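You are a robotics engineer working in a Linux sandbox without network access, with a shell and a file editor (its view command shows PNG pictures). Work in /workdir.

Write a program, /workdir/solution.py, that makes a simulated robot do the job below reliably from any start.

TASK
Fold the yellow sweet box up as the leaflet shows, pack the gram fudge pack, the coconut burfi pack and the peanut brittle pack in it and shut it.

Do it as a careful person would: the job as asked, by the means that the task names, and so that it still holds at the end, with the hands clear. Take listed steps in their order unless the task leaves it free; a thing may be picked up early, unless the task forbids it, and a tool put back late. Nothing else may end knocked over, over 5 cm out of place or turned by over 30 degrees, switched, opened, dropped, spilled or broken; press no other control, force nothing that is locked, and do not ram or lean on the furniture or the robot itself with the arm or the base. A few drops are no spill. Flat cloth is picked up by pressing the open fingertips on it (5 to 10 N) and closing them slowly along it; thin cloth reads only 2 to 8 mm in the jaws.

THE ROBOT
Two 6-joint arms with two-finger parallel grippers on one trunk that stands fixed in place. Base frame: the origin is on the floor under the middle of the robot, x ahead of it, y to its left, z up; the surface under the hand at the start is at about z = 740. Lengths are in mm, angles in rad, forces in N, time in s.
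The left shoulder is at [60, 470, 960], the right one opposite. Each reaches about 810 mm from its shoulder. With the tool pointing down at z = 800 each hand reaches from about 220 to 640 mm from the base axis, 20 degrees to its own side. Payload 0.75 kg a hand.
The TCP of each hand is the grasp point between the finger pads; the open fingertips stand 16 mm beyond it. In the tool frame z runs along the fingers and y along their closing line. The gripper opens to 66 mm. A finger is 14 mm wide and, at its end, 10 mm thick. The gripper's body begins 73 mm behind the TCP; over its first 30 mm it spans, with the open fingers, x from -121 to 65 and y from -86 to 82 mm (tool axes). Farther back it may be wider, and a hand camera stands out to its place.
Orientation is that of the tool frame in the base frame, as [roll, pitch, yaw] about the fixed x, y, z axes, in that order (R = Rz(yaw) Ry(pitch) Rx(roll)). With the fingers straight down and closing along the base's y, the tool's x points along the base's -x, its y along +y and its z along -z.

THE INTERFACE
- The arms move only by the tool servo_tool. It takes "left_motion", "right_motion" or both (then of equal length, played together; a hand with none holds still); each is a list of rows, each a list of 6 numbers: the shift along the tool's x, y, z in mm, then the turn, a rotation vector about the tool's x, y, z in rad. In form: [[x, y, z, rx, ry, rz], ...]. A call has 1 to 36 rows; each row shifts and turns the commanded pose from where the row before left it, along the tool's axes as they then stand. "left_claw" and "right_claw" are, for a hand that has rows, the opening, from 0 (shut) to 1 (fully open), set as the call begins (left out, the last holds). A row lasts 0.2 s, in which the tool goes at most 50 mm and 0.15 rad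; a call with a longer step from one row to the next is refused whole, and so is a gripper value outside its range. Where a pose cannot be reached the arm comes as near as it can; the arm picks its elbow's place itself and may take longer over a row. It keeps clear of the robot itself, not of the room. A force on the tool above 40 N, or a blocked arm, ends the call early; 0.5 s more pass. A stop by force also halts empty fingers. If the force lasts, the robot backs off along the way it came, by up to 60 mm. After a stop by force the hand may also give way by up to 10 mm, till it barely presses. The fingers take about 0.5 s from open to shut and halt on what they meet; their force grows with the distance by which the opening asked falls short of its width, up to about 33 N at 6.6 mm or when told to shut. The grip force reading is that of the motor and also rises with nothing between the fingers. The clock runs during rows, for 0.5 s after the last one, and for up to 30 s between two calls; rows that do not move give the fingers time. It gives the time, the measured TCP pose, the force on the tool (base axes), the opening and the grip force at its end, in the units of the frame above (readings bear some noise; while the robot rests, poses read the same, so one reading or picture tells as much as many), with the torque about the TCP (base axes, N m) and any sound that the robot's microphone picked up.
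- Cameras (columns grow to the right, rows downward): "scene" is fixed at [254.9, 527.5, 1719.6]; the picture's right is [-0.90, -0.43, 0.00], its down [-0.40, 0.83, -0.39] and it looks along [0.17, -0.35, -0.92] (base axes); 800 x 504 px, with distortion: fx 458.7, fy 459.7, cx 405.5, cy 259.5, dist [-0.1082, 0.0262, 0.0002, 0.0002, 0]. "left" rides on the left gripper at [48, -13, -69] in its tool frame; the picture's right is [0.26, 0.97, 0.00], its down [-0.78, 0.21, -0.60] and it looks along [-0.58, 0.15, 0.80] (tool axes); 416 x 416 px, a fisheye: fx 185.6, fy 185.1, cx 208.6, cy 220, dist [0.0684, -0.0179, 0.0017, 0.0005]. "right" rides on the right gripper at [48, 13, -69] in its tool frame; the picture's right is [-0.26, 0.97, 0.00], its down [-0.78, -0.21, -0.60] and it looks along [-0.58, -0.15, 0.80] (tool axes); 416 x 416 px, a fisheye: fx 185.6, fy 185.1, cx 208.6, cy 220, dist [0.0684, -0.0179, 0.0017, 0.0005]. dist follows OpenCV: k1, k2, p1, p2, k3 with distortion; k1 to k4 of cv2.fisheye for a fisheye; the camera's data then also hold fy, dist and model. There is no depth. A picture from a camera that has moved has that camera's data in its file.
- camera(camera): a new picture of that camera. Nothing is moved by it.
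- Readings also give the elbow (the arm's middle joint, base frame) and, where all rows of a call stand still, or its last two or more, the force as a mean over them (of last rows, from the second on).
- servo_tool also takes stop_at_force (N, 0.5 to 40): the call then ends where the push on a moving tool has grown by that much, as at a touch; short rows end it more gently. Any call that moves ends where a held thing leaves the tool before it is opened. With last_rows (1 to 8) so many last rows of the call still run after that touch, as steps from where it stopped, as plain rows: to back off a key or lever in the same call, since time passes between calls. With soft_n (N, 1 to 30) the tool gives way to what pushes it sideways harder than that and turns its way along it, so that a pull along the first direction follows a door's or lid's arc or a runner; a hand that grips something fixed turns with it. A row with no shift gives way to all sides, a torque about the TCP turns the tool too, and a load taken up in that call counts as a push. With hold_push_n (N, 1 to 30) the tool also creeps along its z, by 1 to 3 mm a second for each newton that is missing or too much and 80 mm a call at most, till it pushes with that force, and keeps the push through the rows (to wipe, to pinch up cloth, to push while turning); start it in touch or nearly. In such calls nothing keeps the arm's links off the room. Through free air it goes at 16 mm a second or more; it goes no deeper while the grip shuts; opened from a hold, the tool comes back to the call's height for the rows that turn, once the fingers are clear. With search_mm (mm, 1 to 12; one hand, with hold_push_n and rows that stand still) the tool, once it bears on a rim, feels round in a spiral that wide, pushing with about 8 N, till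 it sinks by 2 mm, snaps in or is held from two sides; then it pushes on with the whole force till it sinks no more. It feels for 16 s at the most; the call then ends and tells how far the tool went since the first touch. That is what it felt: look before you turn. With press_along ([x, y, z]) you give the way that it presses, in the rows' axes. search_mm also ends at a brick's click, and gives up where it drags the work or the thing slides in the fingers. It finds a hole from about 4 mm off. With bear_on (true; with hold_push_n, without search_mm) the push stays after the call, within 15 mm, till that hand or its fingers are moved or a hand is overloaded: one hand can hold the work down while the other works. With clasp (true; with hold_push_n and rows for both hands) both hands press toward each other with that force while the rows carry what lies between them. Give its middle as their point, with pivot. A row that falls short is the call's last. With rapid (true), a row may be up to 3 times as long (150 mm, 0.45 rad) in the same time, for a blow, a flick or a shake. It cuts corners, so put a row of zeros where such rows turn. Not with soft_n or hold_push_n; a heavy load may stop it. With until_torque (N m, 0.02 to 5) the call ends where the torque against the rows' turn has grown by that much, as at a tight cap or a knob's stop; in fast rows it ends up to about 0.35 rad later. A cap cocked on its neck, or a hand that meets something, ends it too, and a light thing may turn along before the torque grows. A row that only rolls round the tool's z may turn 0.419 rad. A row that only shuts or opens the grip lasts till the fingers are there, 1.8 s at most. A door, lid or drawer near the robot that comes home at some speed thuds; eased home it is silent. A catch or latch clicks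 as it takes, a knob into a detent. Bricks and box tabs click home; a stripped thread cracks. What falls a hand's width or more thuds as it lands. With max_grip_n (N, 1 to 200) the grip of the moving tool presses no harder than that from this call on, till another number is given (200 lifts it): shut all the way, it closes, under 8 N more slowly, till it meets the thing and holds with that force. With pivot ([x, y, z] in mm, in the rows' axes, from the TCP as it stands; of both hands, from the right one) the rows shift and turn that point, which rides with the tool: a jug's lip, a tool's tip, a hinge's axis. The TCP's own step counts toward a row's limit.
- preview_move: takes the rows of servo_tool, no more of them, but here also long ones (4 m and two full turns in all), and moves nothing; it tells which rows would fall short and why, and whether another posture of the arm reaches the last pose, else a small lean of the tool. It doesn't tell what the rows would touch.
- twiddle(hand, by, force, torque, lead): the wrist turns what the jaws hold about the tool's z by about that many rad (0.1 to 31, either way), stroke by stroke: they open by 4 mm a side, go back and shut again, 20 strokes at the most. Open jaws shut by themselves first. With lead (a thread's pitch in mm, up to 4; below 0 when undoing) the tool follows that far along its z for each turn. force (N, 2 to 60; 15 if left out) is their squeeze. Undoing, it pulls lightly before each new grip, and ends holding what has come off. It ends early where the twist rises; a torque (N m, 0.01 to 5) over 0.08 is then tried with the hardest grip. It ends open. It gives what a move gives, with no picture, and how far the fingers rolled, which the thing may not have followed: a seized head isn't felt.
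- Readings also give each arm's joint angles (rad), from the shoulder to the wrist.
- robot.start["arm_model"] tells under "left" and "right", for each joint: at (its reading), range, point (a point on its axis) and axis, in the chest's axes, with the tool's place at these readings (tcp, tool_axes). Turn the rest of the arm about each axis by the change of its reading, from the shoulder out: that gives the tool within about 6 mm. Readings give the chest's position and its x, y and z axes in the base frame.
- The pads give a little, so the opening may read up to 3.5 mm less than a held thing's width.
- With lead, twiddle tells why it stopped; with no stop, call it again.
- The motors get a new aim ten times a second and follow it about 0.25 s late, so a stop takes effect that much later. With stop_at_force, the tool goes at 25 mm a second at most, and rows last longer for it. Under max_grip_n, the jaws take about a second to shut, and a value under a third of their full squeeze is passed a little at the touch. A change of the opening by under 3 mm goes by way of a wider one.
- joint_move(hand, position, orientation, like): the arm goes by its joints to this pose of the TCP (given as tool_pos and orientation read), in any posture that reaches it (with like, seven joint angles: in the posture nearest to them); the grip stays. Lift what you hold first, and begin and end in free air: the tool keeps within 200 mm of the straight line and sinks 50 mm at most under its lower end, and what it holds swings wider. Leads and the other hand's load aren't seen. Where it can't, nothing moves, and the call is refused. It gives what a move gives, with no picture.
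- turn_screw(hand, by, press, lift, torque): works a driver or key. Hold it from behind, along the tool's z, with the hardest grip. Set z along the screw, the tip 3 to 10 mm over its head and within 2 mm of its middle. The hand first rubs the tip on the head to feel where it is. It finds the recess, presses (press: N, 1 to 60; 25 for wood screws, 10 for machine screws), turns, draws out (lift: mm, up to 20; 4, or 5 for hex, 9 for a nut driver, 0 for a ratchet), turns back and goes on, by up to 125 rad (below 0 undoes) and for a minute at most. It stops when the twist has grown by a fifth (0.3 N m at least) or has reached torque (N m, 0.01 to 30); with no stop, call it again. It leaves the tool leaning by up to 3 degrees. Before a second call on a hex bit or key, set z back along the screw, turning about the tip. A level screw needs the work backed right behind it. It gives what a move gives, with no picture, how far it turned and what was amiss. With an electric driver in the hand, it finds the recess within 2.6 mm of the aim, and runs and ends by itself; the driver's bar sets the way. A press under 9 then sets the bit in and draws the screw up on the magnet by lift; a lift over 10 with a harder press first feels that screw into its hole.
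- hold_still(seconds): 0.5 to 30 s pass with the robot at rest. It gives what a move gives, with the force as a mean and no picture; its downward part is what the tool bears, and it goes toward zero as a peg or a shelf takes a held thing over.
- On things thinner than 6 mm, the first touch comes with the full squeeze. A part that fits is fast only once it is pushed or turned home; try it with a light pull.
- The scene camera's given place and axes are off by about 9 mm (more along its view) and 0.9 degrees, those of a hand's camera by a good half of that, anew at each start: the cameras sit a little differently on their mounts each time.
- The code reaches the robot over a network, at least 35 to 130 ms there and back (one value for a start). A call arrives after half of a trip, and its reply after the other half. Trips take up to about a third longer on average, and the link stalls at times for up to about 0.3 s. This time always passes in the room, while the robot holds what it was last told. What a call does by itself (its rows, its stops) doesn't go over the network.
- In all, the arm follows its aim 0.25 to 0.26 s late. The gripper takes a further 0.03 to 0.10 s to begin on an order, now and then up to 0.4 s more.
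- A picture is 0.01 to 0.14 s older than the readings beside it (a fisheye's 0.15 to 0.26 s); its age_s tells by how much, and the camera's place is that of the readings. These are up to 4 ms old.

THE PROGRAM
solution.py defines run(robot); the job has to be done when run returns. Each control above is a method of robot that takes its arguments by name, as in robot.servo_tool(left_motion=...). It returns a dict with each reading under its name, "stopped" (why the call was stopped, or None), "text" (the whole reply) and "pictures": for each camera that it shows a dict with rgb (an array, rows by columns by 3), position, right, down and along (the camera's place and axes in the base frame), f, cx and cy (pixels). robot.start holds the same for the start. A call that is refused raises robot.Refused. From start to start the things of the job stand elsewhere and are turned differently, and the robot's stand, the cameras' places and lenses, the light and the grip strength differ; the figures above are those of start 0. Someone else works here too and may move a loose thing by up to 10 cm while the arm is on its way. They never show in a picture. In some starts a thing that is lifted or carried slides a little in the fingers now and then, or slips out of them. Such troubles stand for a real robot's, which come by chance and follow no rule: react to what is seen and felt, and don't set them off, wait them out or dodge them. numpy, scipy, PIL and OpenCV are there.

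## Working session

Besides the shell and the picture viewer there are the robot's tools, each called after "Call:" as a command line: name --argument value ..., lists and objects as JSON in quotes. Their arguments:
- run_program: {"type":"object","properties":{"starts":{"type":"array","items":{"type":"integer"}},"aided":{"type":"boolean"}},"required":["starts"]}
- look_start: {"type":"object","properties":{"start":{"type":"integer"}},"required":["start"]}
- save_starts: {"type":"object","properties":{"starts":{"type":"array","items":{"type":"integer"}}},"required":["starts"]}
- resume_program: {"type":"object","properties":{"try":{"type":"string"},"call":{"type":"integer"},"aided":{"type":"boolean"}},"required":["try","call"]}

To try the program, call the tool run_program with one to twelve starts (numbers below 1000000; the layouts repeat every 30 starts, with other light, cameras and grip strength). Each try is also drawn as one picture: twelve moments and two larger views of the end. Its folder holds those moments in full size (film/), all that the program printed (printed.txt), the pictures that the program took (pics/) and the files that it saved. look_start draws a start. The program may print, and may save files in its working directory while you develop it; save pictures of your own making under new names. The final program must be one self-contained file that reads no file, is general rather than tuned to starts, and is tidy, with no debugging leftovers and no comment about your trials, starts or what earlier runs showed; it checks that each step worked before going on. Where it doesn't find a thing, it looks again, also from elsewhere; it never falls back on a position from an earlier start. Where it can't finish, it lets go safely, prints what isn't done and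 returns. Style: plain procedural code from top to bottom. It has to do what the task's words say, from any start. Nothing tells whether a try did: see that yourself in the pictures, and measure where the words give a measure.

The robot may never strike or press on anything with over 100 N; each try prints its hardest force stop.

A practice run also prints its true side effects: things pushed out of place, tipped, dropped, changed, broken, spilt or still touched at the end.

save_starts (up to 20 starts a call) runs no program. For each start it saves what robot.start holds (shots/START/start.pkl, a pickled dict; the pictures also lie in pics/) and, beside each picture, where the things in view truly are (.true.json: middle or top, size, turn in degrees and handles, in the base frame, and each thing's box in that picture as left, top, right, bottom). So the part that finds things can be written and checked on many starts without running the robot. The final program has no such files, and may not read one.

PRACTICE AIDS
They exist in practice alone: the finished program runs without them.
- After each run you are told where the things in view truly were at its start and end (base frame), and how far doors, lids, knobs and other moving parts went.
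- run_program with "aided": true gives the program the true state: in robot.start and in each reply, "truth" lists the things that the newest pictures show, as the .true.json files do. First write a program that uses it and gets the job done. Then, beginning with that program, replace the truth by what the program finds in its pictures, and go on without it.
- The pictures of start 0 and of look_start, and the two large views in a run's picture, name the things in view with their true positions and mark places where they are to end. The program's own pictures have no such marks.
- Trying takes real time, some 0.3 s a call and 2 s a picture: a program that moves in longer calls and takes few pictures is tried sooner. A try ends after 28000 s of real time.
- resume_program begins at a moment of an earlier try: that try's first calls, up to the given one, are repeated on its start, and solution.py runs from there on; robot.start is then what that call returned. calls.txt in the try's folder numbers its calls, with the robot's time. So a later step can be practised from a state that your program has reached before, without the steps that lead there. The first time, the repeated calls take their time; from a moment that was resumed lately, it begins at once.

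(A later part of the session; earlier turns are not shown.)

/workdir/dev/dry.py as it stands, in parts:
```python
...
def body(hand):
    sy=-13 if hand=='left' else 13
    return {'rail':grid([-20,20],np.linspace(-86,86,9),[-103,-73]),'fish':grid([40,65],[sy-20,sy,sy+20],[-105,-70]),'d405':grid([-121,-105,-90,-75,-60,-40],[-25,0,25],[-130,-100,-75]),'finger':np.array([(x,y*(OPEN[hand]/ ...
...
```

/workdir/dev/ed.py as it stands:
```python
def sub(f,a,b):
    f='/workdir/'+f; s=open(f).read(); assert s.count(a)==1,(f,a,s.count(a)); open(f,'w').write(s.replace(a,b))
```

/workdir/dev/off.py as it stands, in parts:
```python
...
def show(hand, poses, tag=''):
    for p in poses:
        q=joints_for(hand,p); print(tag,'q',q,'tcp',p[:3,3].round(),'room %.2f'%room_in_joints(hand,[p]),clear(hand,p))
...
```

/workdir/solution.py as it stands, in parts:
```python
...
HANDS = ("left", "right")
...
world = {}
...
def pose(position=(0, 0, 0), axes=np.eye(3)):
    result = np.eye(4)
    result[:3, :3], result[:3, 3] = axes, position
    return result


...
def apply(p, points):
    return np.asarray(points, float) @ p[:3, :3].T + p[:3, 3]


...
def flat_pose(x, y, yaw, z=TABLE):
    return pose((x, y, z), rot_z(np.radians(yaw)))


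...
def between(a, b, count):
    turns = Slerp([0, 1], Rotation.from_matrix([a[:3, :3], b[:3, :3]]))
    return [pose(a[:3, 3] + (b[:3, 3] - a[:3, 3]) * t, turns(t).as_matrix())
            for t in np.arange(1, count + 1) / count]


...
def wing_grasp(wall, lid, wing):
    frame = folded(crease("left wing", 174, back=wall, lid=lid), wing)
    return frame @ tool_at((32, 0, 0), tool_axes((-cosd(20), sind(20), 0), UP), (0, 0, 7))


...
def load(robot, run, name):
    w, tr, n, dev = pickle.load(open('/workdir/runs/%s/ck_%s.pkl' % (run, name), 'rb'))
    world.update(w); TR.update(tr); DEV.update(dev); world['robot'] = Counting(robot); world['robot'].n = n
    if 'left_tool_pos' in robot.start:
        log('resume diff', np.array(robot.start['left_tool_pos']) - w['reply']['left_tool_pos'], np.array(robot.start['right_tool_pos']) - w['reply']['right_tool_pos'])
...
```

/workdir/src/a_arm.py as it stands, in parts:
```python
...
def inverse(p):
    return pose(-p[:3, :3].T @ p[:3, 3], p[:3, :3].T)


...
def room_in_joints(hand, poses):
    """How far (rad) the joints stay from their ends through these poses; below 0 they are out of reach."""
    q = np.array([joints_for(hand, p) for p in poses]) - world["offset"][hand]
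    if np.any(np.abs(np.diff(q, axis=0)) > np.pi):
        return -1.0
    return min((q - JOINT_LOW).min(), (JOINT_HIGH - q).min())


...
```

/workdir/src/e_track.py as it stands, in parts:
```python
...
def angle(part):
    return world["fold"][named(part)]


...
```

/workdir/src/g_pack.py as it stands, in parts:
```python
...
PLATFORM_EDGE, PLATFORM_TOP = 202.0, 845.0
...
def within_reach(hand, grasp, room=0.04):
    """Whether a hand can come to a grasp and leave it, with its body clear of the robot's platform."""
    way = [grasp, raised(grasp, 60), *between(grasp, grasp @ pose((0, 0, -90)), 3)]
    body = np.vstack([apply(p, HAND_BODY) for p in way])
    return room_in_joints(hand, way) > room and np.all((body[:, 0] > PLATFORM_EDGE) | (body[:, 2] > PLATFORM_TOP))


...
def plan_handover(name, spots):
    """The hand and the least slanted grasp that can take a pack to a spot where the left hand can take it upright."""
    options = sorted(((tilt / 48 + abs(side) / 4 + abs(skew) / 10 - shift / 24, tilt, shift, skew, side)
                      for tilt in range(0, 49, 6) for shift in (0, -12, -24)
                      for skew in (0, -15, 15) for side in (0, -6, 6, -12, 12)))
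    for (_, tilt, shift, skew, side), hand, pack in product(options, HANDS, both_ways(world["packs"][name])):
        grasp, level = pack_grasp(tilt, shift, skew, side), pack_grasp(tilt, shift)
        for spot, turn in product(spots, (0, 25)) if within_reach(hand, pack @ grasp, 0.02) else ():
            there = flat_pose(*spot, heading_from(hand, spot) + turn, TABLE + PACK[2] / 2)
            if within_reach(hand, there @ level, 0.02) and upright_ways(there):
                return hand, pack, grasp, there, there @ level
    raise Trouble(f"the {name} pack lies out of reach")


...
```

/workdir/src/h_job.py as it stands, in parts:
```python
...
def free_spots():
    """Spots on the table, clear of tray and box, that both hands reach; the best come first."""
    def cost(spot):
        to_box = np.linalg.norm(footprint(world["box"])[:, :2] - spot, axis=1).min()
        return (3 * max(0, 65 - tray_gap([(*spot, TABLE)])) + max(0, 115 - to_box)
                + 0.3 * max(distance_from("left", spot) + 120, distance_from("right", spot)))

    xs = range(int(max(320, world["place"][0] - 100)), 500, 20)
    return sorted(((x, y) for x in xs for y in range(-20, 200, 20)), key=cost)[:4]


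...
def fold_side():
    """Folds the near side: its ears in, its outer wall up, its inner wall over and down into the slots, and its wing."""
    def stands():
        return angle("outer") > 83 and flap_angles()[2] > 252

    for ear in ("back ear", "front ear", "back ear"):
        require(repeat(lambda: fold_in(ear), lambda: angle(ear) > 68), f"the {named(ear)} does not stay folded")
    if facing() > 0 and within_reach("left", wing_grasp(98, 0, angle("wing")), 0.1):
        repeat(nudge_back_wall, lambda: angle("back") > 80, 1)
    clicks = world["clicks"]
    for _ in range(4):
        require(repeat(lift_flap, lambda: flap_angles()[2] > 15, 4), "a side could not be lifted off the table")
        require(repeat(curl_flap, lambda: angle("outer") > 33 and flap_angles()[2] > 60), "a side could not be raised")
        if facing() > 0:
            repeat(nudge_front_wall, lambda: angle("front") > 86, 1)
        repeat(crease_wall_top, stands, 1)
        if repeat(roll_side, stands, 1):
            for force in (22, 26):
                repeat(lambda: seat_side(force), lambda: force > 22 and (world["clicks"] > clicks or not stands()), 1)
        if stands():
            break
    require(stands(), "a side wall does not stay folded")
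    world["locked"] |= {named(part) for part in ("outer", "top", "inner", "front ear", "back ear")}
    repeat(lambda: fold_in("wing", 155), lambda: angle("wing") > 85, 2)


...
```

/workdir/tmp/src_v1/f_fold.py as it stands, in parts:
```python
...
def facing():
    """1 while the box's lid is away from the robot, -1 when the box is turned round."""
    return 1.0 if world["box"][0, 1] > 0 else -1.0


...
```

```bash
cd /workdir; cat > tmp/t2.py <<'EOF'
exec(open('dev/off.py').read())
world['offset']={h:np.zeros(6) for h in HANDS}
world['box']=flat_pose(455,335,-90); world['fold'].update(back=79,front=84)
g=wing_grasp(79,0,-8); a=pose(apply(world['box'],(-185,20,160)),g[:3,:3])
show('left',[a]+between(a,g@pose((0,0,-75)),3)+[g,wing_grasp(98,0,-8),wing_grasp(98,0,-8)@pose((0,0,-75))])
L=pickle.load(open('tmp/layouts.pkl','rb'))
print(L[26])
EOF
python3 tmp/t2.py; sed -n '1170,1174p' solution.py
```

```text
 q [-0.48  0.81  1.33  0.9   1.92  0.97] tcp [475. 520. 900.] room 0.23 {'rail': 147, 'fish': 212, 'd405': 65, 'motor': 162}
 q [-0.46  0.91  1.16  0.93  1.95  1.04] tcp [503. 523. 892.] room 0.20 {'rail': 139, 'fish': 204, 'd405': 57, 'motor': 154}
 q [-0.45  1.03  0.94  0.98  1.99  1.13] tcp [530. 527. 884.] room 0.15 {'rail': 132, 'fish': 197, 'd405': 50, 'motor': 146}
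 q [-0.43  1.19  0.64  1.04  2.05  1.27] tcp [558. 530. 876.] room -0.01 {'rail': 124, 'fish': 189, 'd405': 42, 'motor': 139}
 q [-0.33  1.04  1.04  1.02  1.84  1.1 ] tcp [543. 461. 853.] room 0.14 {'rail': 100, 'fish': 165, 'd405': 18, 'motor': 115}
 q [-0.37  0.83  1.42  1.    1.66  0.62] tcp [505. 461. 856.] room 0.35 {'rail': 111, 'fish': 176, 'd405': 27, 'motor': 126}
 q [-0.48  0.88  1.22  0.95  1.83  0.7 ] tcp [511. 530. 883.] room 0.30 {'rail': 138, 'fish': 203, 'd405': 54, 'motor': 152}
{'box': (346.0, 380.0, -78.0), 'packs': {'gram fudge': (457.0, -81.0, -59.0), 'coconut burfi': (523.0, -45.0, -64.0), 'peanut brittle': (589.0, -9.0, -60.0)}, 'tray': {'name': 'small steel tray', 'centre': [523.0, -45.0, 744.0], 'size': [140.0, 240.0, 8.0], 'yaw': -61.0, 'tilt': 0, 'foot_top_z': [740.0, 748.0], 'box': [154, 152, 273, 257]}, 'q': {'left': array([ 0.29, -0.11,  1.78, -0.  ,  1.48,  0.28]), 'right': array([0.98, 0.67, 0.84, 0.  , 1.65, 0.98])}, 'shoulder': {'left': array([ 60., 470., 960.]), 'right': array([  60., -470.,  960.])}}
    start = (angle("back"), angle("lid"), max(angle("wing"), 52 - 1.3 * angle("back")))
    aside = apply(world["box"], (-185, 20, 160))
    swing("left", pose(aside, wing_grasp(*start)[:3, :3]), grip=46)
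    move("left", wing_grasp(*start) @ pose((0, 0, -75)), wing_grasp(*start) @ pose((0, 0, -50)))
    settle("left")
```

```bash
cd /workdir; python3 - <<'EOF'
exec(open('dev/ed.py').read())
sub('src/h_job.py','''    if facing() > 0 and within_reach("left", wing_grasp(98, 0, angle("wing")), 0.1):
''','''    if facing() > 0 and within_reach("left", wing_grasp(angle("back"), angle("lid"), angle("wing"))):
''')
sub('src/h_job.py','key=cost)[:4]','key=cost)[:10]')
sub('src/g_pack.py','product(spots, (0, 25))','product(spots, (0, 25, 45))')
EOF
dev/dryall 1,6,16 25,26,29 n; ./b
```

```text
1 ok  s(318 360 -59) s(318 392 -84) s(440 335 -87) c(335 230 65) c(400 340 -65) b(320 160) b(320 160)
6 ok  s(338 310 -87) s(440 310 -87)  b(322 40) b(322 60) b(322 60)
16 ok  s(338 310 -87) s(440 310 -87)  b(320 40) b(320 40) b(320 40)
r slide_toward>pin>set_down fish/ground min 1 n 1 [1]
r slide_toward>pin>set_down room min 0 n 2 [6]
r move_box>slide_toward>slide fish/ground min 1 n 1 [1]
r hold_box>pin>set_down fish/ground min 5 n 1 [1]
l fold_side>fold_in fish/ground min 10 n 3 [1, 6, 16]
25 ok  s(378 340 -116) s(338 320 -87) s(440 320 -87)  b(480 140) b(320 120)
26 ok  s(338 310 -87) s(440 310 -87)  b(320 40) b(340 60) b(360 80)
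29 ok  s(338 310 -87) s(440 310 -87)  b(360 80) b(340 60) b(320 40)
r move_box>slide_toward>slide fish/ground min 1 n 1 [25]
r hold_box>pin>set_down fish/ground min 9 n 1 [25]
l fold_side>fold_in fish/ground min 10 n 3 [25, 26, 29]
l pack_box>bring_nearer>take room min 2 n 2 [25]
l bring_nearer>take>set_grip room min 2 n 2 [25]
l pack_box>bring_nearer>swing rail/right wing min 8 n 1 [25]
l pack_box>bring_nearer rail/right inner min 1 n 1 [25]
l pack_box>bring_nearer>set_grip rail/right inner min 1 n 1 [25]
l pack_box>bring_nearer rail/right top min 5 n 1 [25]
r slide_toward>pin>set_down room min 3 n 1 [29]
```

```bash
cd /workdir; python3 - <<'EOF'
exec(open('dev/ed.py').read())
sub('src/h_job.py','''    if facing() > 0 and within_reach("left", wing_grasp(angle("back"), angle("lid"), angle("wing"))):
''','''    approach = wing_grasp(angle("back"), angle("lid"), angle("wing")) @ pose((0, 0, -75))
    if facing() > 0 and room_in_joints("left", [approach]) > 0.04:
''')
sub('src/g_pack.py','''with its body clear of the robot's platform."""''','''with its body clear of the robot's platform and the box."""''')
sub('src/g_pack.py','''    return room_in_joints(hand, way) > room and np.all((body[:, 0] > PLATFORM_EDGE) | (body[:, 2] > PLATFORM_TOP))
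''','''    on_platform = (body[:, 0] < PLATFORM_EDGE) & (body[:, 2] < PLATFORM_TOP)
    in_box = np.all(np.abs(apply(inverse(world["box"]), body)) < (112, 78, 88), axis=1)
    return not np.any(on_platform | in_box) and room_in_joints(hand, way) > room
''')
EOF
dev/dryall 1,12,21 25,24,17 ; ./b
```

```text
1 ok  s(318 360 -59) s(318 392 -84) s(440 335 -87) c(335 230 65) c(400 340 -65) b(320 160) b(320 160)
12 ok  s(328 310 -87) s(440 310 -87)  b(320 80) b(320 80)
21 ok  s(294 321 -100) s(318 320 -100) s(318 320 -87) s(440 320 -87)  b(320 60) b(320 120)
r slide_toward>pin>set_down fish/ground min 1 n 1 [1]
r slide_toward>pin>set_down room min 2 n 1 [1]
r move_box>slide_toward>slide fish/ground min 1 n 2 [1, 21]
r hold_box>pin>set_down fish/ground min 5 n 2 [1]
r move_box>slide_toward>slide room min 1 n 1 [21]
25 ok  s(378 340 -116) s(338 320 -87) s(440 320 -87)  b(460 140) b(320 120)
24 ok  s(338 325 -87) s(440 320 -87)  b(320 40) b(320 40)
17 ok  s(318 340 -87) s(431 340 -91) s(444 340 -91)  b(320 100) b(320 100)
r move_box>slide_toward>slide fish/ground min 1 n 3 [25, 24, 17]
r hold_box>pin>set_down fish/ground min 6 n 3 [17]
l pack_box>bring_nearer>take room min 2 n 1 [25]
l bring_nearer>take>set_grip room min 2 n 1 [25]
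l pack_box>bring_nearer>swing finger/ground min 12 n 1 [25]
r  room min 0 n 1 [17]
r move_box>slide_toward>slide room min 2 n 1 [17]
```

Call:
run_program --starts '[0,3,10,21]' --aided true

```text
start 0: the program ran to its end; ended at 1418 s after 708 calls; force stops 0; side effects: none; picture: runs/060_start0/film.png
truly, at the start (base frame, mm): yellow sweet box middle [347.0, 310.0, 741.0], turned -107.0 degrees; gram fudge pack middle [419.0, -28.0, 753.0], turned -109.0 degrees; yellow sweet box inside top [351.0, 309.0, 742.0], turned -107.0 degrees; coconut burfi pack middle [489.0, -54.0, 753.0], turned -114.0 degrees; peanut brittle pack middle [559.0, -81.0, 753.0], turned -110.0 degrees; yellow sweet box back wall middle [440.0, 282.0, 741.0], turned to -0.0 degrees (shut 90.0, open 0.0); yellow sweet box front wall middle [254.0, 338.0, 741.0], turned to 0.0 degrees (shut 90.0, open 0.0); yellow sweet box left outer wall middle [385.0, 438.0, 741.0], turned to -0.0 degrees (shut 90.0, open 0.0); yellow sweet box left back ear middle [474.0, 399.0, 741.0], turned to 0.0 degrees (shut 90.0, open 0.0); yellow sweet box left front ear middle [290.0, 454.0, 741.0], turned to -0.0 degrees (shut 90.0, open 0.0); yellow sweet box left wall top middle [397.0, 476.0, 741.0], turned to 0.0 degrees (shut 90.0, open 0.0); yellow sweet box right outer wall middle [309.0, 182.0, 741.0], turned to 0.0 degrees (shut 90.0, open 0.0); yellow sweet box right back ear middle [404.0, 166.0, 741.0], turned to 0.0 degrees (shut 90.0, open 0.0); yellow sweet box right front ear middle [220.0, 221.0, 741.0], turned to -0.0 degrees (shut 90.0, open 0.0); yellow sweet box left inner wall middle [408.0, 512.0, 741.0], turned to 0.0 degrees (shut 90.0, open 0.0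); yellow sweet box lid middle [532.0, 255.0, 741.0], turned to -0.0 degrees (shut 90.0, open 0.0)
truly, at the end (base frame, mm): yellow sweet box middle [357.0, 198.0, 741.0], turned 63.0 degrees; gram fudge pack middle [419.0, -28.0, 753.0], turned -109.0 degrees; yellow sweet box inside top [354.0, 200.0, 743.0], turned 63.0 degrees; coconut burfi pack middle [489.0, -54.0, 753.0], turned -114.0 degrees; peanut brittle pack middle [559.0, -81.0, 753.0], turned -110.0 degrees; orange t-shirt middle [339.0, 862.0, 778.0]; small steel tray middle [489.0, -54.0, 744.0], turned -111.0 degrees; yellow sweet box right lid wing middle [352.0, 330.0, 874.0], turned to 0.0 degrees (shut 90.0, open 0.0); yellow sweet box left lid wing middle [284.0, 136.0, 876.0], turned to 88.2 degrees (shut 90.0, open 0.0); yellow sweet box left wall top middle [315.0, 114.0, 813.0], turned to 95.6 degrees (shut 90.0, open 0.0); yellow sweet box left front ear middle [347.0, 98.0, 778.0], turned to 89.6 degrees (shut 90.0, open 0.0); blue plastic basin middle [445.0, 857.0, 765.0], turned -90.0 degrees; yellow sweet box left outer wall middle [313.0, 111.0, 778.0], turned to 89.7 degrees (shut 90.0, open 0.0); yellow sweet box left inner wall middle [316.0, 117.0, 777.0], turned to 83.8 degrees (shut 90.0, open 0.0); yellow sweet box right inner wall middle [449.0, 378.0, 765.0], turned to 41.6 degrees (shut 90.0, open 0.0); yellow sweet box left back ear middle [285.0, 129.0, 776.0], turned to 89.6 degrees (shut 90.0, open 0.0)
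truly, parts that move: yellow sweet box back wall turns from 90 (shut) to 0 (open) degrees: -0 at the start, -0 to 91.7 on the way, 90.7 at the end; yellow sweet box front wall turns from 90 (shut) to 0 (open) degrees: 0 at the start, 0 to 153.6 on the way, 86.3 at the end; yellow sweet box left outer wall turns from 90 (shut) to 0 (open) degrees: -0 at the start, -0.5 to 90.6 on the way, 89.7 at the end; yellow sweet box left back ear turns from 90 (shut) to 0 (open) degrees: 0 at the start, -68.5 to 155.9 on the way, 89.6 at the end; yellow sweet box left front ear turns from 90 (shut) to 0 (open) degrees: -0 at the start, -41.6 to 151.8 on the way, 89.6 at the end; yellow sweet box left wall top turns from 90 (shut) to 0 (open) degrees: 0 at the start, -0.3 to 96.4 on the way, 95.6 at the end; yellow sweet box right outer wall turns from 90 (shut) to 0 (open) degrees: 0 at the start, -3 to 3.6 on the way, -0 at the end; yellow sweet box right back ear turns from 90 (shut) to 0 (open) degrees: 0 at the start, -68.5 to 150.3 on the way, 89.3 at the end
Not done: folding the box, packing it, shutting it, because a side could not be raised.

start 3: the program ran to its end; ended at 302 s after 200 calls; force stops 0; side effects: none; picture: runs/060_start3/film.png
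truly, at the start (base frame, mm): yellow sweet box middle [331.0, 346.0, 741.0], turned -124.0 degrees; gram fudge pack middle [415.0, -107.0, 753.0], turned -46.0 degrees; yellow sweet box inside top [335.0, 343.0, 742.0], turned -124.0 degrees; coconut burfi pack middle [471.0, -57.0, 753.0], turned -51.0 degrees; peanut brittle pack middle [527.0, -7.0, 753.0], turned -47.0 degrees; small steel tray middle [471.0, -57.0, 744.0], turned -48.0 degrees; yellow sweet box right lid wing middle [427.0, 141.0, 741.0], turned to 0.0 degrees (shut 90.0, open 0.0); yellow sweet box left back ear middle [479.0, 392.0, 741.0], turned to 0.0 degrees (shut 90.0, open 0.0); yellow sweet box left outer wall middle [407.0, 456.0, 741.0], turned to -0.0 degrees (shut 90.0, open 0.0); yellow sweet box right back ear middle [342.0, 191.0, 741.0], turned to 0.0 degrees (shut 90.0, open 0.0); yellow sweet box back wall middle [412.0, 290.0, 741.0], turned to -0.0 degrees (shut 90.0, open 0.0); yellow sweet box left wall top middle [429.0, 488.0, 741.0], turned to 0.0 degrees (shut 90.0, open 0.0); yellow sweet box left inner wall middle [451.0, 520.0, 741.0], turned to 0.0 degrees (shut 90.0, open 0.0); yellow sweet box right inner wall middle [212.0, 171.0, 741.0], turned to 0.0 degrees (shut 90.0, open 0.0); yellow sweet box left lid wing middle [556.0, 330.0, 741.0], turned to 0.0 degrees (shut 90.0, open 0.0); yellow sweet box left front ear middle [321.0, 500.0, 741.0], turned to -0.0 degrees (shut 90.0, open 0.0)
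truly, at the end (base frame, mm): yellow sweet box middle [350.0, 325.0, 741.0], turned -121.0 degrees; gram fudge pack middle [415.0, -107.0, 753.0], turned -46.0 degrees; yellow sweet box inside top [353.0, 323.0, 743.0], turned -121.0 degrees; coconut burfi pack middle [471.0, -57.0, 753.0], turned -51.0 degrees; peanut brittle pack middle [527.0, -7.0, 753.0], turned -47.0 degrees; orange t-shirt middle [289.0, 812.0, 778.0]; yellow sweet box left front ear middle [329.0, 478.0, 741.0], turned to 0.0 degrees (shut 90.0, open 0.0); blue plastic basin middle [395.0, 807.0, 765.0], turned -90.0 degrees; small steel tray middle [471.0, -57.0, 744.0], turned -48.0 degrees; yellow sweet box left inner wall middle [457.0, 506.0, 741.0], turned to 0.0 degrees (shut 90.0, open 0.0); yellow sweet box left wall top middle [438.0, 473.0, 741.0], turned to 0.0 degrees (shut 90.0, open 0.0); yellow sweet box left outer wall middle [418.0, 440.0, 741.0], turned to -0.0 degrees (shut 90.0, open 0.0); checked towel middle [493.0, 815.0, 769.0]; yellow sweet box front wall middle [266.0, 374.0, 741.0], turned to 0.0 degrees (shut 90.0, open 0.0); yellow sweet box left back ear middle [494.0, 380.0, 741.0], turned to 0.2 degrees (shut 90.0, open 0.0); yellow sweet box right lid wing middle [458.0, 127.0, 741.0], turned to 0.3 degrees (shut 90.0, open 0.0)
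truly, parts that move: yellow sweet box right lid wing turns from 90 (shut) to 0 (open) degrees: 0 at the start, 0 to 0.3 on the way, 0.3 at the end; yellow sweet box left back ear turns from 90 (shut) to 0 (open) degrees: 0 at the start, 0 to 0.2 on the way, 0.2 at the end; yellow sweet box left outer wall turns from 90 (shut) to 0 (open) degrees: -0 at the start, -0 to -0 on the way, -0 at the end; yellow sweet box right back ear turns from 90 (shut) to 0 (open) degrees: 0 at the start, -0.1 to 0.1 on the way, -0 at the end; yellow sweet box back wall turns from 90 (shut) to 0 (open) degrees: -0 at the start, -0 to -0 on the way, -0 at the end; yellow sweet box left wall top turns from 90 (shut) to 0 (open) degrees: 0 at the start, 0 to 0 on the way, 0 at the end; yellow sweet box left inner wall turns from 90 (shut) to 0 (open) degrees: 0 at the start, 0 to 0 on the way, 0 at the end; yellow sweet box right inner wall turns from 90 (shut) to 0 (open) degrees: 0 at the start, 0 to 0 on the way, 0 at the end
Not done: folding the box, packing it, shutting it, because the box could not be slid to where the hands reach it.

start 10: the program ran to its end; ended at 818 s after 397 calls; force stops 0; side effects: none; picture: runs/060_start10/film.png
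truly, at the start (base frame, mm): yellow sweet box middle [264.0, 292.0, 741.0], turned -77.0 degrees; gram fudge pack middle [501.0, 97.0, 753.0], turned 174.0 degrees; yellow sweet box inside top [268.0, 293.0, 742.0], turned -77.0 degrees; coconut burfi pack middle [490.0, 23.0, 753.0], turned 169.0 degrees; peanut brittle pack middle [479.0, -51.0, 753.0], turned 173.0 degrees; yellow sweet box right inner wall middle [311.0, 86.0, 741.0], turned to 0.0 degrees (shut 90.0, open 0.0); yellow sweet box right wall top middle [302.0, 124.0, 741.0], turned to 0.0 degrees (shut 90.0, open 0.0); yellow sweet box left back ear middle [330.0, 432.0, 741.0], turned to 0.0 degrees (shut 90.0, open 0.0); yellow sweet box right outer wall middle [294.0, 162.0, 741.0], turned to 0.0 degrees (shut 90.0, open 0.0); yellow sweet box back wall middle [359.0, 314.0, 741.0], turned to -0.0 degrees (shut 90.0, open 0.0); yellow sweet box left outer wall middle [234.0, 422.0, 741.0], turned to 0.0 degrees (shut 90.0, open 0.0); yellow sweet box right front ear middle [197.0, 152.0, 741.0], turned to -0.0 degrees (shut 90.0, open 0.0); small steel tray middle [490.0, 23.0, 744.0], turned 172.0 degrees; yellow sweet box left wall top middle [225.0, 460.0, 741.0], turned to 0.0 degrees (shut 90.0, open 0.0); yellow sweet box left lid wing middle [428.0, 447.0, 741.0], turned to 0.0 degrees (shut 90.0, open 0.0); yellow sweet box lid middle [453.0, 335.0, 741.0], turned to -0.0 degrees (shut 90.0, open 0.0)
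truly, at the end (base frame, mm): yellow sweet box middle [465.0, 365.0, 741.0], turned -112.0 degrees; gram fudge pack middle [502.0, 97.0, 753.0], turned 173.0 degrees; yellow sweet box inside top [468.0, 364.0, 742.0], turned -112.0 degrees; coconut burfi pack middle [490.0, 23.0, 753.0], turned 168.0 degrees; peanut brittle pack middle [479.0, -51.0, 753.0], turned 172.0 degrees; orange t-shirt middle [289.0, 862.0, 778.0]; yellow sweet box left front ear middle [463.0, 466.0, 780.0], turned to 93.5 degrees (shut 90.0, open 0.0); blue plastic basin middle [395.0, 857.0, 765.0], turned -90.0 degrees; yellow sweet box front wall middle [403.0, 391.0, 777.0], turned to 80.7 degrees (shut 90.0, open 0.0); small steel tray middle [490.0, 23.0, 744.0], turned 171.0 degrees; yellow sweet box left inner wall middle [542.0, 552.0, 765.0], turned to 42.5 degrees (shut 90.0, open 0.0); yellow sweet box left wall top middle [530.0, 525.0, 741.0], turned to -0.7 degrees (shut 90.0, open 0.0); yellow sweet box left outer wall middle [515.0, 489.0, 741.0], turned to 0.1 degrees (shut 90.0, open 0.0); checked towel middle [493.0, 865.0, 769.0]; yellow sweet box left lid wing middle [577.0, 443.0, 874.0], turned to -6.4 degrees (shut 90.0, open 0.0); yellow sweet box left back ear middle [533.0, 435.0, 778.0], turned to 97.4 degrees (shut 90.0, open 0.0)
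truly, parts that move: yellow sweet box right inner wall turns from 90 (shut) to 0 (open) degrees: 0 at the start, 0 to 1.8 on the way, 0.1 at the end; yellow sweet box right wall top turns from 90 (shut) to 0 (open) degrees: 0 at the start, -0.7 to 1.2 on the way, -0.1 at the end; yellow sweet box left back ear turns from 90 (shut) to 0 (open) degrees: 0 at the start, -72.3 to 163.4 on the way, 97.4 at the end; yellow sweet box right outer wall turns from 90 (shut) to 0 (open) degrees: 0 at the start, -3.3 to 1.2 on the way, 0 at the end; yellow sweet box back wall turns from 90 (shut) to 0 (open) degrees: -0 at the start, -0 to 103.8 on the way, 86.2 at the end; yellow sweet box left outer wall turns from 90 (shut) to 0 (open) degrees: 0 at the start, -2.1 to 7.4 on the way, 0.1 at the end; yellow sweet box right front ear turns from 90 (shut) to 0 (open) degrees: -0 at the start, -47.8 to 1.4 on the way, -21.7 at the end; yellow sweet box left wall top turns from 90 (shut) to 0 (open) degrees: 0 at the start, -1.1 to 12.6 on the way, -0.7 at the end
Not done: folding the box, packing it, shutting it, because a side could not be raised.

start 21: the program ran to its end; ended at 1517 s after 774 calls; force stops 1, the hardest at 40 N; side effects: none; picture: runs/060_start21/film.png
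truly, at the start (base frame, mm): yellow sweet box middle [284.0, 322.0, 741.0], turned -106.0 degrees; gram fudge pack middle [403.0, -14.0, 753.0], turned -102.0 degrees; yellow sweet box inside top [288.0, 321.0, 742.0], turned -106.0 degrees; coconut burfi pack middle [476.0, -33.0, 753.0], turned -107.0 degrees; peanut brittle pack middle [549.0, -52.0, 753.0], turned -103.0 degrees; yellow sweet box back wall middle [378.0, 295.0, 741.0], turned to -0.0 degrees (shut 90.0, open 0.0); yellow sweet box left back ear middle [411.0, 412.0, 741.0], turned to 0.0 degrees (shut 90.0, open 0.0); yellow sweet box left outer wall middle [322.0, 450.0, 741.0], turned to -0.0 degrees (shut 90.0, open 0.0); yellow sweet box left wall top middle [333.0, 488.0, 741.0], turned to 0.0 degrees (shut 90.0, open 0.0); yellow sweet box lid middle [470.0, 267.0, 741.0], turned to -0.0 degrees (shut 90.0, open 0.0); yellow sweet box left lid wing middle [503.0, 377.0, 741.0], turned to 0.0 degrees (shut 90.0, open 0.0); yellow sweet box front wall middle [191.0, 350.0, 741.0], turned to 0.0 degrees (shut 90.0, open 0.0); yellow sweet box left front ear middle [227.0, 466.0, 741.0], turned to -0.0 degrees (shut 90.0, open 0.0); yellow sweet box left inner wall middle [344.0, 525.0, 741.0], turned to 0.0 degrees (shut 90.0, open 0.0); yellow sweet box right inner wall middle [225.0, 120.0, 741.0], turned to 0.0 degrees (shut 90.0, open 0.0); yellow sweet box right back ear middle [342.0, 178.0, 741.0], turned to 0.0 degrees (shut 90.0, open 0.0)
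truly, at the end (base frame, mm): yellow sweet box middle [355.0, 203.0, 741.0], turned 62.0 degrees; gram fudge pack middle [403.0, -14.0, 753.0], turned -102.0 degrees; yellow sweet box inside top [351.0, 205.0, 743.0], turned 62.0 degrees; coconut burfi pack middle [476.0, -33.0, 753.0], turned -107.0 degrees; peanut brittle pack middle [549.0, -52.0, 753.0], turned -103.0 degrees; orange t-shirt middle [289.0, 812.0, 778.0]; blue plastic basin middle [395.0, 807.0, 765.0], turned -90.0 degrees; small steel tray middle [476.0, -33.0, 744.0], turned -104.0 degrees; yellow sweet box right lid wing middle [354.0, 334.0, 874.0], turned to 0.1 degrees (shut 90.0, open 0.0); yellow sweet box left lid wing middle [281.0, 142.0, 875.0], turned to 88.1 degrees (shut 90.0, open 0.0); yellow sweet box left wall top middle [310.0, 120.0, 813.0], turned to 95.6 degrees (shut 90.0, open 0.0); yellow sweet box left front ear middle [342.0, 103.0, 778.0], turned to 89.5 degrees (shut 90.0, open 0.0); checked towel middle [493.0, 815.0, 769.0]; yellow sweet box left outer wall middle [308.0, 118.0, 778.0], turned to 89.7 degrees (shut 90.0, open 0.0); yellow sweet box left inner wall middle [311.0, 123.0, 777.0], turned to 83.8 degrees (shut 90.0, open 0.0); yellow sweet box left back ear middle [281.0, 136.0, 776.0], turned to 89.6 degrees (shut 90.0, open 0.0)
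truly, parts that move: yellow sweet box back wall turns from 90 (shut) to 0 (open) degrees: -0 at the start, -0.1 to 91.9 on the way, 91 at the end; yellow sweet box left back ear turns from 90 (shut) to 0 (open) degrees: 0 at the start, -75.8 to 153.9 on the way, 89.6 at the end; yellow sweet box left outer wall turns from 90 (shut) to 0 (open) degrees: -0 at the start, -0.8 to 91 on the way, 89.7 at the end; yellow sweet box left wall top turns from 90 (shut) to 0 (open) degrees: 0 at the start, -0.6 to 95.6 on the way, 95.6 at the end; yellow sweet box lid turns from 90 (shut) to 0 (open) degrees: -0 at the start, -39 to 10.8 on the way, -3.6 at the end; yellow sweet box left lid wing turns from 90 (shut) to 0 (open) degrees: 0 at the start, -41.9 to 157.8 on the way, 88.1 at the end; yellow sweet box front wall turns from 90 (shut) to 0 (open) degrees: 0 at the start, 0 to 154.1 on the way, 85.3 at the end; yellow sweet box left front ear turns from 90 (shut) to 0 (open) degrees: -0 at the start, -43.5 to 158.6 on the way, 89.5 at the end
Not done: folding the box, packing it, shutting it, because a side could not be lifted off the table.
```

```bash
cd /workdir; cat runs/060_start0/log.txt | cut -c1-200;  cat runs/060_start3/log.txt | cut -c1-200
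```

```text
cal {'left': 9, 'right': 6, 'scene': 1} cpu 5 L [-0.5 -0.2  0.3  0.6  0.   1.6] R [-0.8 -0.2  0.   2.8 -0.4 -3.9]
place [ 346.4  311.7 -106.5] true [347.0, 310.0, 741.0] -107.0
  pack01 c58 find_packs gram (420 -24 70) ERR -1 2 -1 z 753 tilt 0
  pack02 c58 find_packs coconut (489 -52 67) ERR -3 -1 0 z 753 tilt 0
  pack03 c58 find_packs peanut (561 -78 70) ERR -1 -1 -0 z 753 tilt 0
01 c66 t111  (346 312 -106)  A 0.98 ERR 0 0 0
02 c97 t154 slide_toward (340 326 -92)  A 0.98 ERR 1 -0 -0
03 c112 t173 hold_box (338 324 -91)  A 0.98 ERR 1 0 0
04 c133 t212 lift_wing (341 321 -92) lw=30 A 0.98 ERR 0 0 0
05 c161 t276 overfold_back_wall (339 320 -92) b=95 lid=-5 lbe=-36 lw=-8 rbe=-38 A 0.98 ERR -0 -0 -1
06 c194 t323 slide_toward (423 325 -88) b=91 lid=-4 lbe=-36 lw=-8 rbe=-37 A 0.98 ERR -0 -0 -0
07 c224 t360 slide_toward (438 320 -87) b=90 lid=-3 lbe=-35 lw=-9 rbe=-37 A 0.98 ERR -1 -1 -0
08 c238 t378 hold_box (437 318 -87) b=90 lbe=-36 lw=-8 rbe=-37 A 0.98 ERR 0 -1 -0
09 c259 t414 lift_front_wall (449 317 -90) f=15 b=90 lbe=-36 lw=-8 rbe=-38 A 0.98 ERR -0 -0 -0
10 c273 t451 overfold_front_wall (452 317 -91) f=91 b=90 lfe=-20 lbe=-36 lw=-9 rfe=-21 rbe=-38 A 0.97 ERR -0 -1 -0
11 c289 t505 fold_in (451 317 -90) f=91 b=85 lfe=-20 lbe=93 lw=-8 rfe=-21 rbe=-37 A 0.97 ERR 0 -1 -1
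12 c305 t558 fold_in (453 317 -91) f=76 b=85 lfe=91 lbe=93 lw=-8 rfe=-19 rbe=-37 A 0.98 ERR 0 -0 -0
13 c326 t595 lift_flap (453 316 -91) f=76 b=85 lfe=90 lbe=93 lw=-8 rfe=-19 rbe=-36 A 0.98 ERR 1 -1 -0
14 c346 t633 lift_flap (453 316 -91) f=76 b=86 lfe=91 lbe=94 lw=-9 rfe=-19 rbe=-36 A 0.98 ERR -0 -1 -0
15 c366 t671 lift_flap (454 315 -91) f=79 b=85 li=22 lfe=90 lbe=93 lw=-8 rfe=-20 rbe=-37 A 0.98 ERR 1 -2 -0
16 c380 t710 curl_flap (454 315 -91) f=81 b=85 lo=49 li=33 lfe=90 lbe=93 lw=-9 rfe=-19 rbe=-37 A 0.97 ERR 0 -1 -0
17 c393 t732 nudge_front_wall (453 315 -91) f=92 b=85 lo=49 li=33 lfe=91 lbe=93 lw=-8 rfe=-20 rbe=-37 A 0.97 ERR 0 -2 -0
18 c414 t776 crease_wall_top (453 316 -91) f=91 b=85 lo=51 lt=36 li=38 lfe=94 lbe=92 lw=-9 rfe=-20 rbe=-36 A 0.97 ERR 1 -1 -0
  STOP 424 stopped in row 2 (left hand): the held thing left the tool; the commanded pose is now the measured one fold_side>roll_side
19 c449 t837 roll_side (458 315 -92) f=85 b=88 lid=-3 lo=52 lt=41 li=69 lfe=96 lbe=92 lw=-8 rfe=-21 rbe=-37 A 0.98 ERR 1 -1 -0 lt=41/49 li=69/62 lfe=96/88
20 c464 t861 nudge_front_wall (458 315 -92) f=91 b=88 lid=-3 lo=52 lt=41 li=69 lfe=98 lbe=92 lw=-10 rfe=-20 rbe=-37 A 0.98 ERR -0 -1 -0 lt=41/49 li=69/61
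21 c485 t903 crease_wall_top (460 315 -92) f=91 b=88 lid=-3 lo=52 lt=36 li=71 lfe=93 lbe=90 lw=-8 rfe=-20 rbe=-37 A 0.98 ERR 0 -0 -1 lt=36/47 li=71/62
  STOP 499 stopped in row 1 (left hand): the held thing left the tool; the commanded pose is now the measured one fold_side>roll_side
  KEY 506 [('heard', 'click, click')] fold_side>roll_side>press
22 c520 t961 roll_side (461 315 -92) f=90 b=88 lid=-3 lo=89 lt=82 li=97 lfe=91 lbe=92 lw=-9 rfe=-20 rbe=-37 A 0.98 ERR 1 -1 -1
23 c537 t990 seat_side (458 315 -92) f=90 b=88 lid=-4 lo=89 lt=90 li=89 lfe=91 lbe=92 lw=-10 rfe=-20 rbe=-37 A 0.98 ERR -0 -0 -0
24 c553 t1042 fold_in (459 316 -92) f=90 b=91 lid=-5 lw=93 rfe=-20 rbe=-37 A 0.98 ERR 0 -1 -0
25 c576 t1091 carry_box (359 209 65) f=91 b=90 lid=-4 lw=90 rfe=-19 rbe=-37 A 0.98 ERR 0 -0 -1
26 c590 t1112 hold_box (359 207 65) f=90 b=93 lid=-10 lw=84 rfe=-19 rbe=-40 A 0.97 ERR -1 -1 -1 lw=84/92 TILT 2
27 c605 t1161 fold_in (359 206 65) f=90 b=90 lid=-5 lw=86 rfe=-15 rbe=89 A 0.98 ERR -1 -0 -0 lw=86/92
28 c620 t1210 fold_in (360 205 65) f=87 b=91 lid=-5 lw=87 rfe=100 rbe=90 A 0.98 ERR 0 1 -0
29 c641 t1246 lift_flap (360 204 65) f=87 b=90 lid=-4 lw=88 rfe=99 rbe=90 A 0.98 ERR 0 -0 -0
30 c661 t1283 lift_flap (360 201 64) f=87 b=90 lid=-3 lw=89 ri=33 rfe=99 rbe=89 A 0.98 ERR 0 0 -0
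31 c674 t1320 curl_flap (360 201 64) f=87 b=90 lid=-3 lw=90 ri=36 rfe=99 rbe=89 A 0.98 ERR 0 0 -0
32 c687 t1358 curl_flap (359 200 64) f=87 b=90 lid=-4 lw=89 ri=37 rfe=99 rbe=89 A 0.98 ERR 0 -0 -0
33 c700 t1397 curl_flap (359 200 64) f=87 b=90 lid=-4 lw=89 ri=37 rfe=99 rbe=89 A 0.98 ERR 0 0 -0
END c708 t1417 f=86 b=91 lid=-5 lo=90 lt=96 li=84 lfe=90 lbe=90 lw=88 ri=42 rfe=98 rbe=89 | box [357, 198, 741] yaw 63 tilt 0
cal {'right': 6, 'left': 9, 'scene': 1} cpu 6 L [-1.2 -0.3  0.3  2.9  1.5  1.5] R [-0.6 -0.  -0.1  2.2  1.6 -0.6]
place [ 325.3  346.5 -124.2] true [331.0, 346.0, 741.0] -124.0
  pack01 c58 find_packs gram (411 -105 134) ERR 3 2 0 z 753 tilt 0
  pack02 c58 find_packs coconut (466 -55 129) ERR 2 2 0 z 753 tilt 0
  pack03 c58 find_packs peanut (523 -5 132) ERR 3 2 -1 z 753 tilt 0
01 c66 t110  (326 347 -124)  A 0.98 ERR 1 0 0
02 c87 t142 slide_toward (348 310 -123)  A 0.98 ERR 1 0 0
03 c115 t181 slide_toward (349 323 -123)  A 0.98 ERR 1 1 1
04 c136 t213 slide_toward (343 302 -119)  A 0.98 ERR 1 1 0
05 c163 t249 slide_toward (343 316 -120)  A 0.98 ERR 0 1 1
06 c192 t287 slide_toward (344 326 -120)  A 0.98 ERR 0 0 1
END c200 t302  | box [350, 325, 741] yaw -121 tilt 0
```

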